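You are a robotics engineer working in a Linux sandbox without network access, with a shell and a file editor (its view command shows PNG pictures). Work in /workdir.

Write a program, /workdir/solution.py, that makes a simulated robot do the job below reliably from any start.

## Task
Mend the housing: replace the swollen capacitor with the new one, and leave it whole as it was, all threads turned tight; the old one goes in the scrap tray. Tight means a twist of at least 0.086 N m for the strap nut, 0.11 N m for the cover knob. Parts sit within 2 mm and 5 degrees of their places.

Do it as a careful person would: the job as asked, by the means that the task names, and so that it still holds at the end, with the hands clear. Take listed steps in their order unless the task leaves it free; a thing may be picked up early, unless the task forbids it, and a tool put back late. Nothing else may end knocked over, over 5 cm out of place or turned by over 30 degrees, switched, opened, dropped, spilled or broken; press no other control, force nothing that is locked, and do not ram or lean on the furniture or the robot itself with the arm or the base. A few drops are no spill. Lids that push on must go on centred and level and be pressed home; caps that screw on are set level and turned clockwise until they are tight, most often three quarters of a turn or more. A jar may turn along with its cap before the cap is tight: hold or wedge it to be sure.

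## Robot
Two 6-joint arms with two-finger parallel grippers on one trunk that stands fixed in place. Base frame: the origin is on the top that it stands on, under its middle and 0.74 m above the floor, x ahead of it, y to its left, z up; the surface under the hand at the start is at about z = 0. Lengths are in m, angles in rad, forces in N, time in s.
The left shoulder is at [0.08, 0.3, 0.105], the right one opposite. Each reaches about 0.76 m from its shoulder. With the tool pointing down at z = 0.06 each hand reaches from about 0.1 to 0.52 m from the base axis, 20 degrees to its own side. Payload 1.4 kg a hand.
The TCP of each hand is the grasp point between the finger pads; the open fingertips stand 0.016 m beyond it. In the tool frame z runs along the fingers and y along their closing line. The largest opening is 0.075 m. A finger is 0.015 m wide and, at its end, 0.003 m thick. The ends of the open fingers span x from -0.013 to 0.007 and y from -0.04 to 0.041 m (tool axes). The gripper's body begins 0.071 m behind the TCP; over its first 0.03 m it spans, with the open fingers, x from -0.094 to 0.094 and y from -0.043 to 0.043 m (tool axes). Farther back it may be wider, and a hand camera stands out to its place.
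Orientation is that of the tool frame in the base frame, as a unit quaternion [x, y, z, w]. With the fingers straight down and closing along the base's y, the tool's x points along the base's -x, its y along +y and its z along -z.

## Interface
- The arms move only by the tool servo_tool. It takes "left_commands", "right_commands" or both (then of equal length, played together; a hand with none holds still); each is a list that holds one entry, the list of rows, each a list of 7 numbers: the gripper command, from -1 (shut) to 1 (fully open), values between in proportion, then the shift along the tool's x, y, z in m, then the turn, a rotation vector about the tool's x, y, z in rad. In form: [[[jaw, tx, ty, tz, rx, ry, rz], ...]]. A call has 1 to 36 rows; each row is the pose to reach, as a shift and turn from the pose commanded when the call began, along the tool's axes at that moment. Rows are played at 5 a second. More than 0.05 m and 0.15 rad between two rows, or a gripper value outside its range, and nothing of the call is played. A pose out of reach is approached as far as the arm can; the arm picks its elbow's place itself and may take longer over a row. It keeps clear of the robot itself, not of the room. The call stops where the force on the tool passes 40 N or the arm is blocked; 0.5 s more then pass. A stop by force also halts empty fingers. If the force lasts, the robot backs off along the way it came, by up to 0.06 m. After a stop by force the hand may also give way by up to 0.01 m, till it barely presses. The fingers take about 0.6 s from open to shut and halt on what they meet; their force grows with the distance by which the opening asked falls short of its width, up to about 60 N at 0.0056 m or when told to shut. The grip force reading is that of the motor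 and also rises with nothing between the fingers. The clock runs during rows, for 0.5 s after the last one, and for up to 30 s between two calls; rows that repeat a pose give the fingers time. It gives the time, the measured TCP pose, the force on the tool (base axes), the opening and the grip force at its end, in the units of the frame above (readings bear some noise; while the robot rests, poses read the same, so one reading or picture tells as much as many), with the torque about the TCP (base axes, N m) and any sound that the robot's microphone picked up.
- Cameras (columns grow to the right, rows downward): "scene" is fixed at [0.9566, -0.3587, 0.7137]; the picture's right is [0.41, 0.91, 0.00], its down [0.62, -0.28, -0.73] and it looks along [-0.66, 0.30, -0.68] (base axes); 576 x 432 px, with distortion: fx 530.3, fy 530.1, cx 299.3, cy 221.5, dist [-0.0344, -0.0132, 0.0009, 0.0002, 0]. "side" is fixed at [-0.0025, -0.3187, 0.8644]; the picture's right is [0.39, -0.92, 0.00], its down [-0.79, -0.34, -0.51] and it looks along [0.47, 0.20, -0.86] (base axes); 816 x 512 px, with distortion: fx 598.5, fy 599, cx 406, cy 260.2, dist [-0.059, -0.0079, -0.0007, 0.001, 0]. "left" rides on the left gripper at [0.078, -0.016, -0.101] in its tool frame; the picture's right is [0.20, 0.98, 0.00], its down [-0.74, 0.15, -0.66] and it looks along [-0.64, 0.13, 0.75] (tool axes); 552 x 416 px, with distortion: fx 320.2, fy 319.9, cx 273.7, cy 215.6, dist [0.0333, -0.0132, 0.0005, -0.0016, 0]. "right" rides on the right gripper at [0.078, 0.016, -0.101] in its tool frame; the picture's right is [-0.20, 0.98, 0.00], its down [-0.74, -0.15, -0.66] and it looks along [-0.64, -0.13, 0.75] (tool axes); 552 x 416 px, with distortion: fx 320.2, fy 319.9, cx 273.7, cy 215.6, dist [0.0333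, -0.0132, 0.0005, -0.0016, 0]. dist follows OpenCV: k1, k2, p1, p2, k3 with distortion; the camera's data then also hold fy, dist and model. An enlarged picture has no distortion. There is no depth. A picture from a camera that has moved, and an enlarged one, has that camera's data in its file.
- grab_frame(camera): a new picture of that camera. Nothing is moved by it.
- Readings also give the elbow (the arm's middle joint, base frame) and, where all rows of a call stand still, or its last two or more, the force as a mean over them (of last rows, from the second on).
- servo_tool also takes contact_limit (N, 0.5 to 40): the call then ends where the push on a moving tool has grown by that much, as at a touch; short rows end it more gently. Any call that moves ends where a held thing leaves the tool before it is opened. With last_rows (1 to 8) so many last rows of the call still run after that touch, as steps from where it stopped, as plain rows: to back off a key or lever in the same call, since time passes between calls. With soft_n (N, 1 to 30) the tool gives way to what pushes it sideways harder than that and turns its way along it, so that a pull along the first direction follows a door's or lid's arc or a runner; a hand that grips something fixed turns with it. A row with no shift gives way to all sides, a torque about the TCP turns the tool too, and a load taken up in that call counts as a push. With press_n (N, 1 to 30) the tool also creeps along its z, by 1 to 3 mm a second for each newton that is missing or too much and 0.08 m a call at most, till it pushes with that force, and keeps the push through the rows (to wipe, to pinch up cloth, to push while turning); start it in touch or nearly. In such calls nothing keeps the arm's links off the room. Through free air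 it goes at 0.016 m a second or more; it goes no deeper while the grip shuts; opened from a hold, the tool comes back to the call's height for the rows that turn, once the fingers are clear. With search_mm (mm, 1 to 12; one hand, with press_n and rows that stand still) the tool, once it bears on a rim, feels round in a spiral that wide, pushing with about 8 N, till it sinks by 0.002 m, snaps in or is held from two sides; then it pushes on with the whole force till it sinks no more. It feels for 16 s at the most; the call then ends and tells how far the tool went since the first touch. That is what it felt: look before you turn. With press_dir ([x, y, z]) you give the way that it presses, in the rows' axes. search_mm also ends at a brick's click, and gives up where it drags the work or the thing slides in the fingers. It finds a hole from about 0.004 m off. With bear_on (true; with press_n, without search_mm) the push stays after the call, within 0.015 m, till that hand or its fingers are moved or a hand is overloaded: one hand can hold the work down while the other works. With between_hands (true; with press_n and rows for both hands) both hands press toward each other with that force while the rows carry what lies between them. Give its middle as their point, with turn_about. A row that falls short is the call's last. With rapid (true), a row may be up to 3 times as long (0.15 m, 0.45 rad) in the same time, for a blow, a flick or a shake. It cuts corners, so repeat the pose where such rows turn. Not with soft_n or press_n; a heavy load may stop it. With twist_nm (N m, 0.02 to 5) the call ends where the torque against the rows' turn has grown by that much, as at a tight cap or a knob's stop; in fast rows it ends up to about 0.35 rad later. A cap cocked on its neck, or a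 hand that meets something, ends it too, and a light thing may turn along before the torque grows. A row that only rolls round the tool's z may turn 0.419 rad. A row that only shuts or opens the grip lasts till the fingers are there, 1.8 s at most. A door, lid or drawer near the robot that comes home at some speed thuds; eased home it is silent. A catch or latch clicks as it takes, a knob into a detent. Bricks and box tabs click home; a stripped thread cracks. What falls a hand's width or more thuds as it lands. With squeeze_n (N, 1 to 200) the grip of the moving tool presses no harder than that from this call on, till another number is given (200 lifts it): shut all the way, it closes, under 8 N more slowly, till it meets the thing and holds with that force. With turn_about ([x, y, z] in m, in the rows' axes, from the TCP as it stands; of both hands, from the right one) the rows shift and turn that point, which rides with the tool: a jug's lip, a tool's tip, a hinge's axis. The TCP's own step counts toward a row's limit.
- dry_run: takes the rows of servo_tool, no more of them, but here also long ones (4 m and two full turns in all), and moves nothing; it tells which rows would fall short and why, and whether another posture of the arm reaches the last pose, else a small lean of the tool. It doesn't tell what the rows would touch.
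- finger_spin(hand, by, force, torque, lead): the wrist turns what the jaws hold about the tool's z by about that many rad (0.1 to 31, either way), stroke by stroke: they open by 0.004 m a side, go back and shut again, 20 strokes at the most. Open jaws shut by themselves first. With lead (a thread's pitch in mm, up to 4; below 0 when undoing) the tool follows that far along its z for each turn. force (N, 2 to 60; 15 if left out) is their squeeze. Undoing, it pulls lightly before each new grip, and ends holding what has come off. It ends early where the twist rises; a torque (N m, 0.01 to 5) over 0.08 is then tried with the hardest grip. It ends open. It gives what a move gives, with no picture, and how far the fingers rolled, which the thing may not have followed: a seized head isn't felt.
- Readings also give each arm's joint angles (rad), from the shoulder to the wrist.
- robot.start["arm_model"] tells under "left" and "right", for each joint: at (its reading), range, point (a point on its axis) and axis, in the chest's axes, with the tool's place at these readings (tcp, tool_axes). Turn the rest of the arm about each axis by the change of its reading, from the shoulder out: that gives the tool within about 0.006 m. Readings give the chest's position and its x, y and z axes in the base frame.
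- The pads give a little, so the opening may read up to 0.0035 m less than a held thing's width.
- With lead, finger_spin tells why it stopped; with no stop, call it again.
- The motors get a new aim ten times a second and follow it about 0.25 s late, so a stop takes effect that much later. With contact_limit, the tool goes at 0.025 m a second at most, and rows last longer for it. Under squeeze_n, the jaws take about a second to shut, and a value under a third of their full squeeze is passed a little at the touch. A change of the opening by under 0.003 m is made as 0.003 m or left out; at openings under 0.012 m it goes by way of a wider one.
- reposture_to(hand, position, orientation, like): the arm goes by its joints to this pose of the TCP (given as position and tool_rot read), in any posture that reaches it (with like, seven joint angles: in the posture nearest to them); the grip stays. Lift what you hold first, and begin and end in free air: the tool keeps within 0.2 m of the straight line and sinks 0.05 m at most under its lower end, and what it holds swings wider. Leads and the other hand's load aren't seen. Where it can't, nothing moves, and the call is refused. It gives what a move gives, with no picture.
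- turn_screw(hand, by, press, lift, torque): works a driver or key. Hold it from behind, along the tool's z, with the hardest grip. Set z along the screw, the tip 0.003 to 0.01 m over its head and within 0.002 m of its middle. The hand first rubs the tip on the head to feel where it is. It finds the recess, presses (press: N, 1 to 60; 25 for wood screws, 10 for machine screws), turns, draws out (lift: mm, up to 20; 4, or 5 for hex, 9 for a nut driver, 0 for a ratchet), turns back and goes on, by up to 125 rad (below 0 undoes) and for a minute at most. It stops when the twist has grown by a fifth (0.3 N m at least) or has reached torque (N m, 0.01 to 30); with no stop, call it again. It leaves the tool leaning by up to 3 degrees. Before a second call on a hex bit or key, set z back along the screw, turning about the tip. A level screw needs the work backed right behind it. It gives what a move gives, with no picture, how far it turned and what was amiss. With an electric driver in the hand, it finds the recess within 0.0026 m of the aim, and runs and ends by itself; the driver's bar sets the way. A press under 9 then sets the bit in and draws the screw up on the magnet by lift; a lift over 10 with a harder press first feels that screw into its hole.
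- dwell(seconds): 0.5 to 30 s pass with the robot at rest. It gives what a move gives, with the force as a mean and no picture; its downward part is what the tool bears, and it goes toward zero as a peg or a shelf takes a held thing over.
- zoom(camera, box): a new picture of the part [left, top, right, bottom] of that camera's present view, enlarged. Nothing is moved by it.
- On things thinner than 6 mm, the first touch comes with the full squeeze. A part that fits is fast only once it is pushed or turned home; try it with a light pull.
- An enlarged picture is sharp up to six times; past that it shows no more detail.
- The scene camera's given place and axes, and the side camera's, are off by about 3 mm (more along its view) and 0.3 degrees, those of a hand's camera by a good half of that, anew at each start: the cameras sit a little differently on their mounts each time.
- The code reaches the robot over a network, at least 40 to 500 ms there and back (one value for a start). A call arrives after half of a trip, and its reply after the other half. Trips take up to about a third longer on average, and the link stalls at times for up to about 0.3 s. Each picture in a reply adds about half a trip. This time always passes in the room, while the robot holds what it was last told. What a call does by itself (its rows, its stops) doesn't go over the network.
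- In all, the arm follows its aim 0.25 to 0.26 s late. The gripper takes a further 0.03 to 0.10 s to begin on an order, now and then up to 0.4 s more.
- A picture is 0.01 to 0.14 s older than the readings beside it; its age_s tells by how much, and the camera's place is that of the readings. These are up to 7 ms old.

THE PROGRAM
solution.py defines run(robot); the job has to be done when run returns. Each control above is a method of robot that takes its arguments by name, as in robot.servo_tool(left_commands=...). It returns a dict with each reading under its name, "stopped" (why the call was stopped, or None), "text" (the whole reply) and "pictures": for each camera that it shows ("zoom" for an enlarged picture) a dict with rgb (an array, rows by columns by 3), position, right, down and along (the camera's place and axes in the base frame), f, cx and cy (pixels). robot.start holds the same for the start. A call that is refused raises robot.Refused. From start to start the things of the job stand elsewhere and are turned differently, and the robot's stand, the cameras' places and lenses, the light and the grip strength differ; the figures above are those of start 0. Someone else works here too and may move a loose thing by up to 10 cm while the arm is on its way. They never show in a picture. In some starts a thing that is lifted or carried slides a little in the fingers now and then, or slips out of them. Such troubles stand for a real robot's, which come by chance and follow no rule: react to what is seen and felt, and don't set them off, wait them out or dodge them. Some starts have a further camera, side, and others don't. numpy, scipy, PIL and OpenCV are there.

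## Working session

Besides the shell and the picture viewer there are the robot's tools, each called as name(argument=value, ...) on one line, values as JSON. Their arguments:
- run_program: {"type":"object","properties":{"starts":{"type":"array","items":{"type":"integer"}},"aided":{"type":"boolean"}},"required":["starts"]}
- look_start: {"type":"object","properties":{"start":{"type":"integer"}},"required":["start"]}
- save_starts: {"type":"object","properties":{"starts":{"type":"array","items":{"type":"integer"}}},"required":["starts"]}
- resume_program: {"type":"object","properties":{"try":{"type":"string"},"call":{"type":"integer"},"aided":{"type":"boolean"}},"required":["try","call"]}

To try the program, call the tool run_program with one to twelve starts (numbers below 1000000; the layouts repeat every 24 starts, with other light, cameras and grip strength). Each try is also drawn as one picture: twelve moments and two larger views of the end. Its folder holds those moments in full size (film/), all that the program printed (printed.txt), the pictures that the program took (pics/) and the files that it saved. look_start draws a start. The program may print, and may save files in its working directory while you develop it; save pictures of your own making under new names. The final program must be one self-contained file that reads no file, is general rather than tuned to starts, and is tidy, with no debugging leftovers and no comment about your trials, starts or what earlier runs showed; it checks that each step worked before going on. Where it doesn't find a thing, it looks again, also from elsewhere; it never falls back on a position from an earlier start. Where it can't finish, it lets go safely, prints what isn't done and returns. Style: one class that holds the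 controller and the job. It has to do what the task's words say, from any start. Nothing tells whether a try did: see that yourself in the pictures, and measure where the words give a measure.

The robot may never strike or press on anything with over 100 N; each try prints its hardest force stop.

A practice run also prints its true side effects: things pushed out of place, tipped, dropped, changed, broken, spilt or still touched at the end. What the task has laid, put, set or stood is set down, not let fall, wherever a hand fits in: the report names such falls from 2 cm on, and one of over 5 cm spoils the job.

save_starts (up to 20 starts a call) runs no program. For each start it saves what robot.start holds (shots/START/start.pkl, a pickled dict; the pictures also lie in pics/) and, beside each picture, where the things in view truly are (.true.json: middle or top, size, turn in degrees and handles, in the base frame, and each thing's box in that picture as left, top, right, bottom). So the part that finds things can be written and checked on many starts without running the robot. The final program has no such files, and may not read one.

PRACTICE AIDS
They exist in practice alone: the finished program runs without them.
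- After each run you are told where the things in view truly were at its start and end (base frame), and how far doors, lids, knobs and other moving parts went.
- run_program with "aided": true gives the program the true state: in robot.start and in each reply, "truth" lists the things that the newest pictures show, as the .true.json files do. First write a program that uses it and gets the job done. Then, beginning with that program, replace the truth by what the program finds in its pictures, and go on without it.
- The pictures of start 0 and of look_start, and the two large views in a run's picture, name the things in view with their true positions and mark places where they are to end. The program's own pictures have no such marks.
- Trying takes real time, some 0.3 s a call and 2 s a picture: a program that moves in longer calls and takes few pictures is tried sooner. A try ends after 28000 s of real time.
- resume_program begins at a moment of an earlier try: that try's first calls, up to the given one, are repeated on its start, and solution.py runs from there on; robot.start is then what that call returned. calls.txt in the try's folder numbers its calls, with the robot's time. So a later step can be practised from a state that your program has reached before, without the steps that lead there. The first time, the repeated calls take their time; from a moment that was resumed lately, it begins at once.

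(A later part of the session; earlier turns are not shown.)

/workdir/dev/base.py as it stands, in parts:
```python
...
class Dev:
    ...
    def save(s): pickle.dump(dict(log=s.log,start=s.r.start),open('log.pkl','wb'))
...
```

View /workdir/runs/081_start279/film.png

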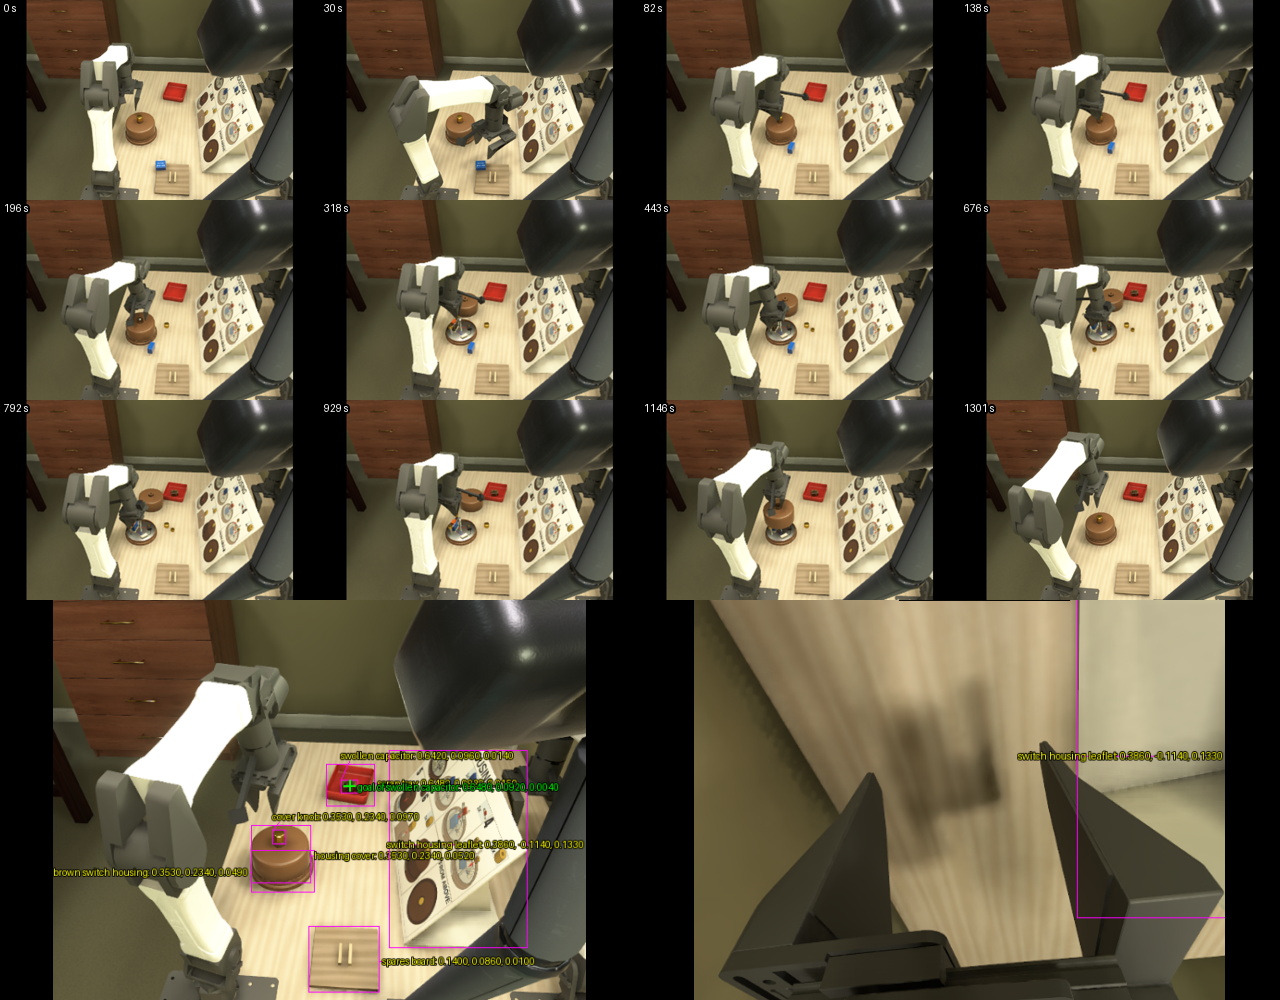

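```bash
cd /workdir; python3 - <<'EOF'
from PIL import Image, ImageDraw
import glob
rows=[]
for r in ['080_start266','081_start280','081_start281','081_start287','081_start288']:
    f=sorted(glob.glob(f'runs/{r}/film/*.png')); a,b=Image.open(f[0]).convert('RGB'),Image.open(f[-1]).convert('RGB')
    m=Image.blend(a,b,0.5); ImageDraw.Draw(m).text((5,5),r+' first+last',fill=(255,255,0)); rows.append(m)
print(rows[0].size)
f=sorted(glob.glob('runs/081_start277/pics/*.png')); print([x.split('/')[-1] for x in f[-45:]])
rows.append(Image.open(sorted(glob.glob('runs/081_start277/film/*.png'))[-2]).convert('RGB'))
w,h=rows[0].size; s=500/w; w2,h2=500,int(h*s)
M=Image.new('RGB',(w2*3,h2*2))
for i,m in enumerate(rows): M.paste(m.resize((w2,h2)),(i%3*w2,i//3*h2))
M.save('tmp/a.png')
z=[x for x in f if 'zoom' in x][-28:-4:2]
M=Image.new('RGB',(4*320,3*260))
for i,x in enumerate(z):
    m=Image.open(x).convert('RGB').resize((320,260)); ImageDraw.Draw(m).text((5,5),x.split('/')[-1],fill=(255,255,0)); M.paste(m,(i%4*320,i//4*260))
M.save('tmp/b.png')
EOF
```

```text
(640, 400)
['350_zoom.png', '352_zoom.png', '364_zoom.png', '365_zoom.png', '374_zoom.png', '375_zoom.png', '378_zoom.png', '380_zoom.png', '391_zoom.png', '392_zoom.png', '402_zoom.png', '403_zoom.png', '406_zoom.png', '408_zoom.png', '419_zoom.png', '420_zoom.png', '433_zoom.png', '445_zoom.png', '458_zoom.png', '472_zoom.png', '473_zoom.png', '476_zoom.png', '478_zoom.png', '487_zoom.png', '488_zoom.png', '508_zoom.png', '522_zoom.png', '533_zoom.png', '545_zoom.png', '562_zoom.png', '563_zoom.png', '566_zoom.png', '568_zoom.png', '579_zoom.png', '592_zoom.png', '593_zoom.png', '596_zoom.png', '598_zoom.png', '606_zoom.png', '607_zoom.png', '621_zoom.png', '633_zoom.png', '646_zoom.png', '656_zoom.png', '657_zoom.png']
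```

View /workdir/tmp/a.png

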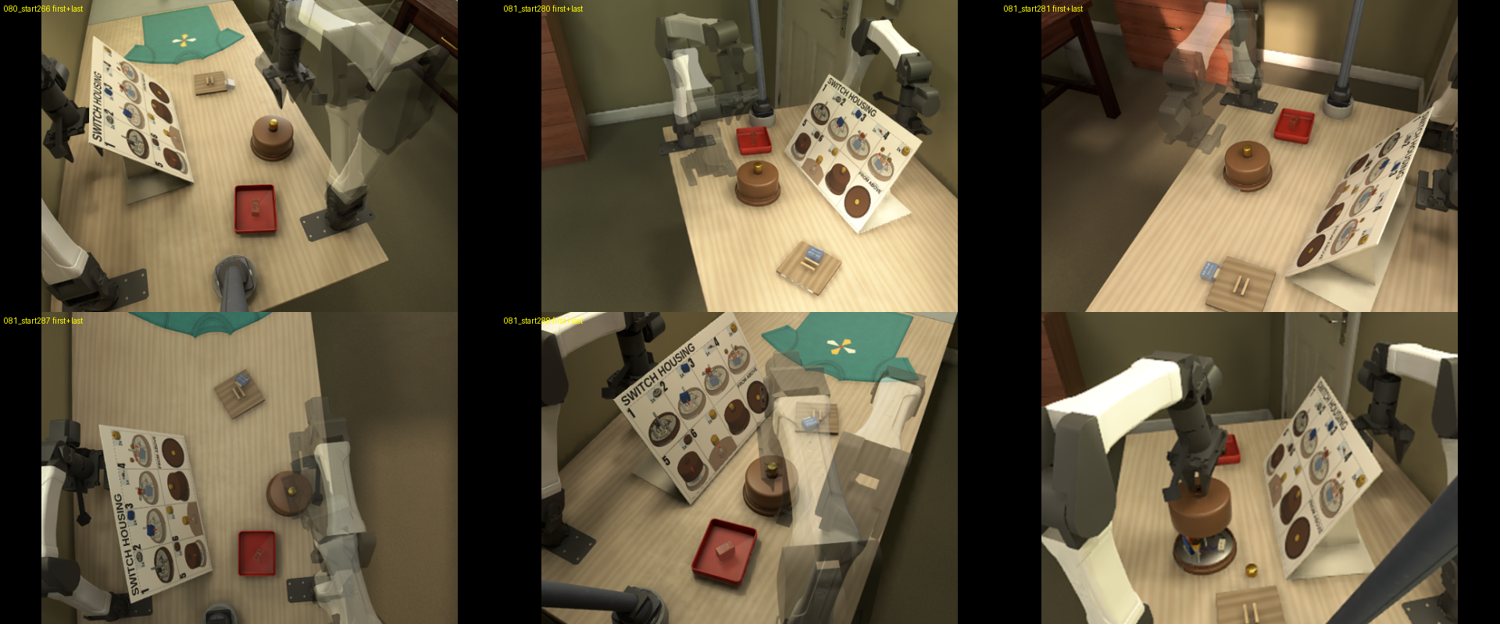

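View /workdir/tmp/b.png

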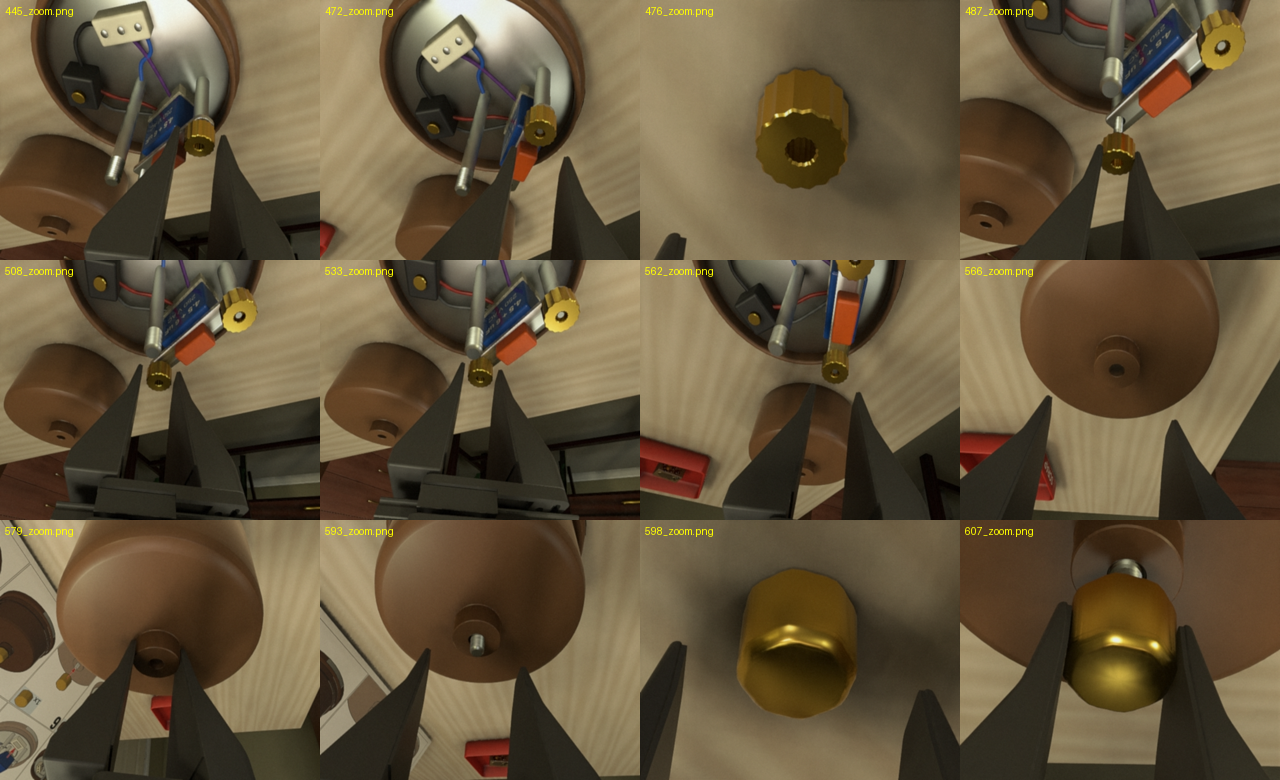

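```bash
cd /workdir; python3 - <<'EOF'
from PIL import Image, ImageDraw
import glob, numpy as np
M=Image.new('RGB',(4*360,2*300))
for j,r in enumerate(['081_start281','081_start282']):
    z=[x for x in sorted(glob.glob(f'runs/{r}/pics/*zoom.png'))]
    z=z[len(z)*2//3:]
    def blue(x):
        a=np.asarray(Image.open(x).convert('RGB').resize((120,100))).astype(int); return ((a[...,2]-a[...,0])>35).mean()
    best=sorted(sorted(z,key=blue)[-10:])[-4:]
    for i,x in enumerate(best):
        m=Image.open(x).convert('RGB').resize((360,300)); ImageDraw.Draw(m).text((5,5),r+' '+x.split('/')[-1],fill=(255,255,0)); M.paste(m,(i*360,j*300))
M.save('tmp/a.png')
EOF
grep -n "def resists" -A22 src/h_skills.py
```

```text
440:    def resists(self, thing, grip, yaw, squeeze):
441-        """Turn a thread on from this yaw in short steps until it bears its full twist; tells whether it does."""
442-        self.set_jaw(squeeze_n=squeeze)
443-        if self.gap() < 0.7 * thing.kind.width:
444-            self.missed(thing, thing.kind.width)
445-        for start in yaw - 0.12 * np.arange(9):
446-            self.stroke(thing, grip, start, start - 0.12, 0, step=0.1, bound=True)
447-            if -self.value("wrist_torque") @ self.tool()[:3, 2] > thing.kind.twist:
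448-                return True
449-        return False
450-
451-    def tighten(self, thing):
452-        """Turn a nut or the knob down until a twist stops the hand, and then on until it is felt to be tight."""
453-        kind = thing.kind
454-        lean, first, last = self.turning_range(thing)
455-        grip, hard, stopped = tip_at(kind.hold * EZ, 0, lean), 0, None
456-        for count in range(int(3 * kind.rest / kind.pitch * 2 * np.pi / (last - first))):
457-            self.regrip(thing, grip, last, count % 4 == 1)
458-            squeeze = 40 if hard < 5 else 60
459-            if stopped:
460-                if self.resists(thing, grip, last, squeeze):
461-                    return self.set_jaw(kind.opening)
462-                stopped = None
```

View /workdir/tmp/a.png

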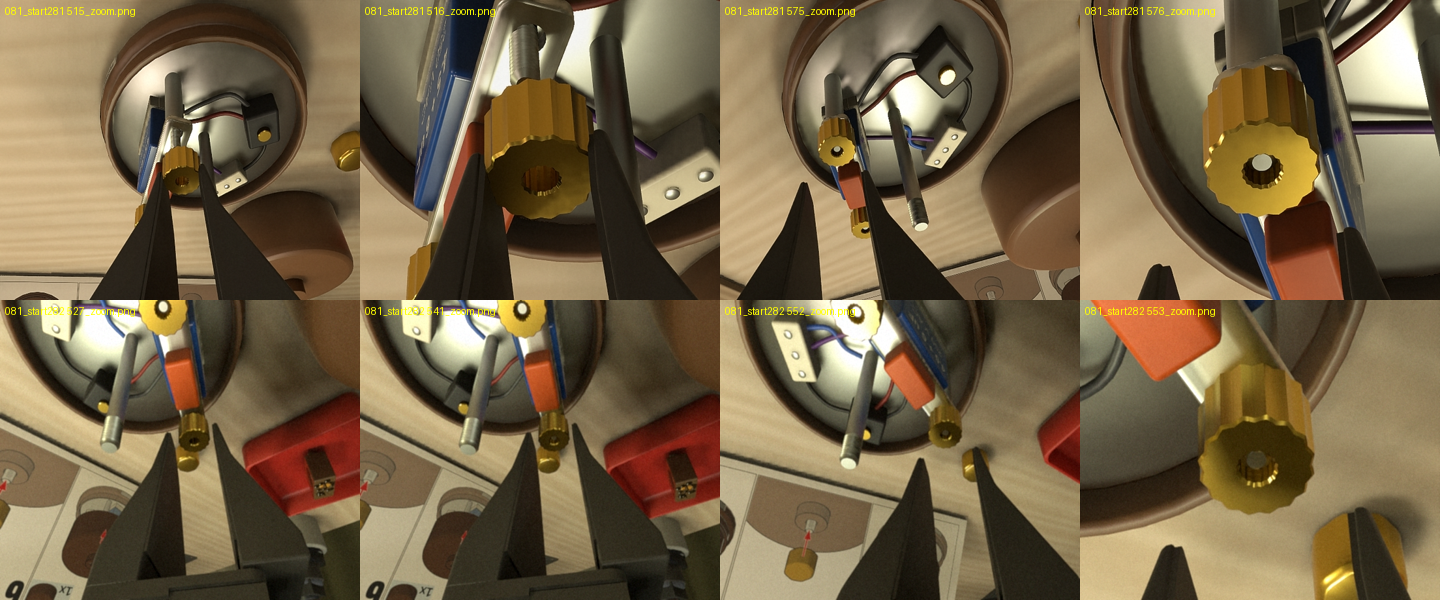

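```bash
cd /workdir; cmp solution.py runs/081_start288/solution.py && echo same_as_tried; grep -n "^class \|^import\|^from" solution.py; python3 - <<'EOF'
import ast,re
s=open('solution.py').read(); t=ast.parse(s)
names=[n.name for n in ast.walk(t) if isinstance(n,(ast.FunctionDef,ast.ClassDef))]
for n in t.body:
    if isinstance(n,ast.Assign):
        names+=[x.id for tg in n.targets for x in ast.walk(tg) if isinstance(x,ast.Name)]
    if isinstance(n,(ast.Import,ast.ImportFrom)): names+=[(a.asname or a.name) for a in n.names]
print('unused:',[n for n in set(names) if len(re.findall(r'\b'+re.escape(n)+r'\b',s))<2])
EOF
grep -n -i "layout\|trial\|debug\|truth\|earlier run\|start [0-9]\|TODO\|open(\|imwrite\|\.save(" solution.py; grep -c "" solution.py; head -20 solution.py; grep -h "Trying" runs/08[01]_*/printed.txt | sort | uniq -c
```

```text
same_as_tried
2:from contextlib import suppress
3:from functools import cache
4:from itertools import islice, product, tee
5:from types import SimpleNamespace
7:import cv2
8:import numpy as np
9:from scipy.sparse.csgraph import dijkstra
10:from scipy.spatial.transform import Rotation
970:class Unfinished(Exception):
974:class Mishap(Exception):
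995:class Job:
unused: ['run', '__init__']
2530
"""Replace the swollen capacitor in the switch housing and close the housing again."""
from contextlib import suppress
from functools import cache
from itertools import islice, product, tee
from types import SimpleNamespace

import cv2
import numpy as np
from scipy.sparse.csgraph import dijkstra
from scipy.spatial.transform import Rotation

MM = 1e-3
DEG = np.pi / 180
EX, EY, EZ = np.eye(3)
TIP = 0.012 * EZ  # the point between the ends of the fingers, in the tool frame
CENTRE = np.zeros(3)
JOINTS = [0, 1, 3, 4, 5, 6]  # the readings that belong to real joints


# ------------------------------------------------------------------ geometry
      1 Trying again: the cover has dropped back onto its seat.
      3 Trying again: the cover is not where it was.
      3 Trying again: the cover slipped out of the fingers.
      1 Trying again: the new capacitor does not go onto its seat.
      1 Trying again: the new capacitor is not where it was.
      1 Trying again: the nut 1 does not go onto its seat.
      1 Trying again: the nut 1 is not where it was.
      1 Trying again: the strap does not go onto its seat.
      2 Trying again: the strap is not where it was.
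      1 Trying again: the strap slipped out of the fingers.
```

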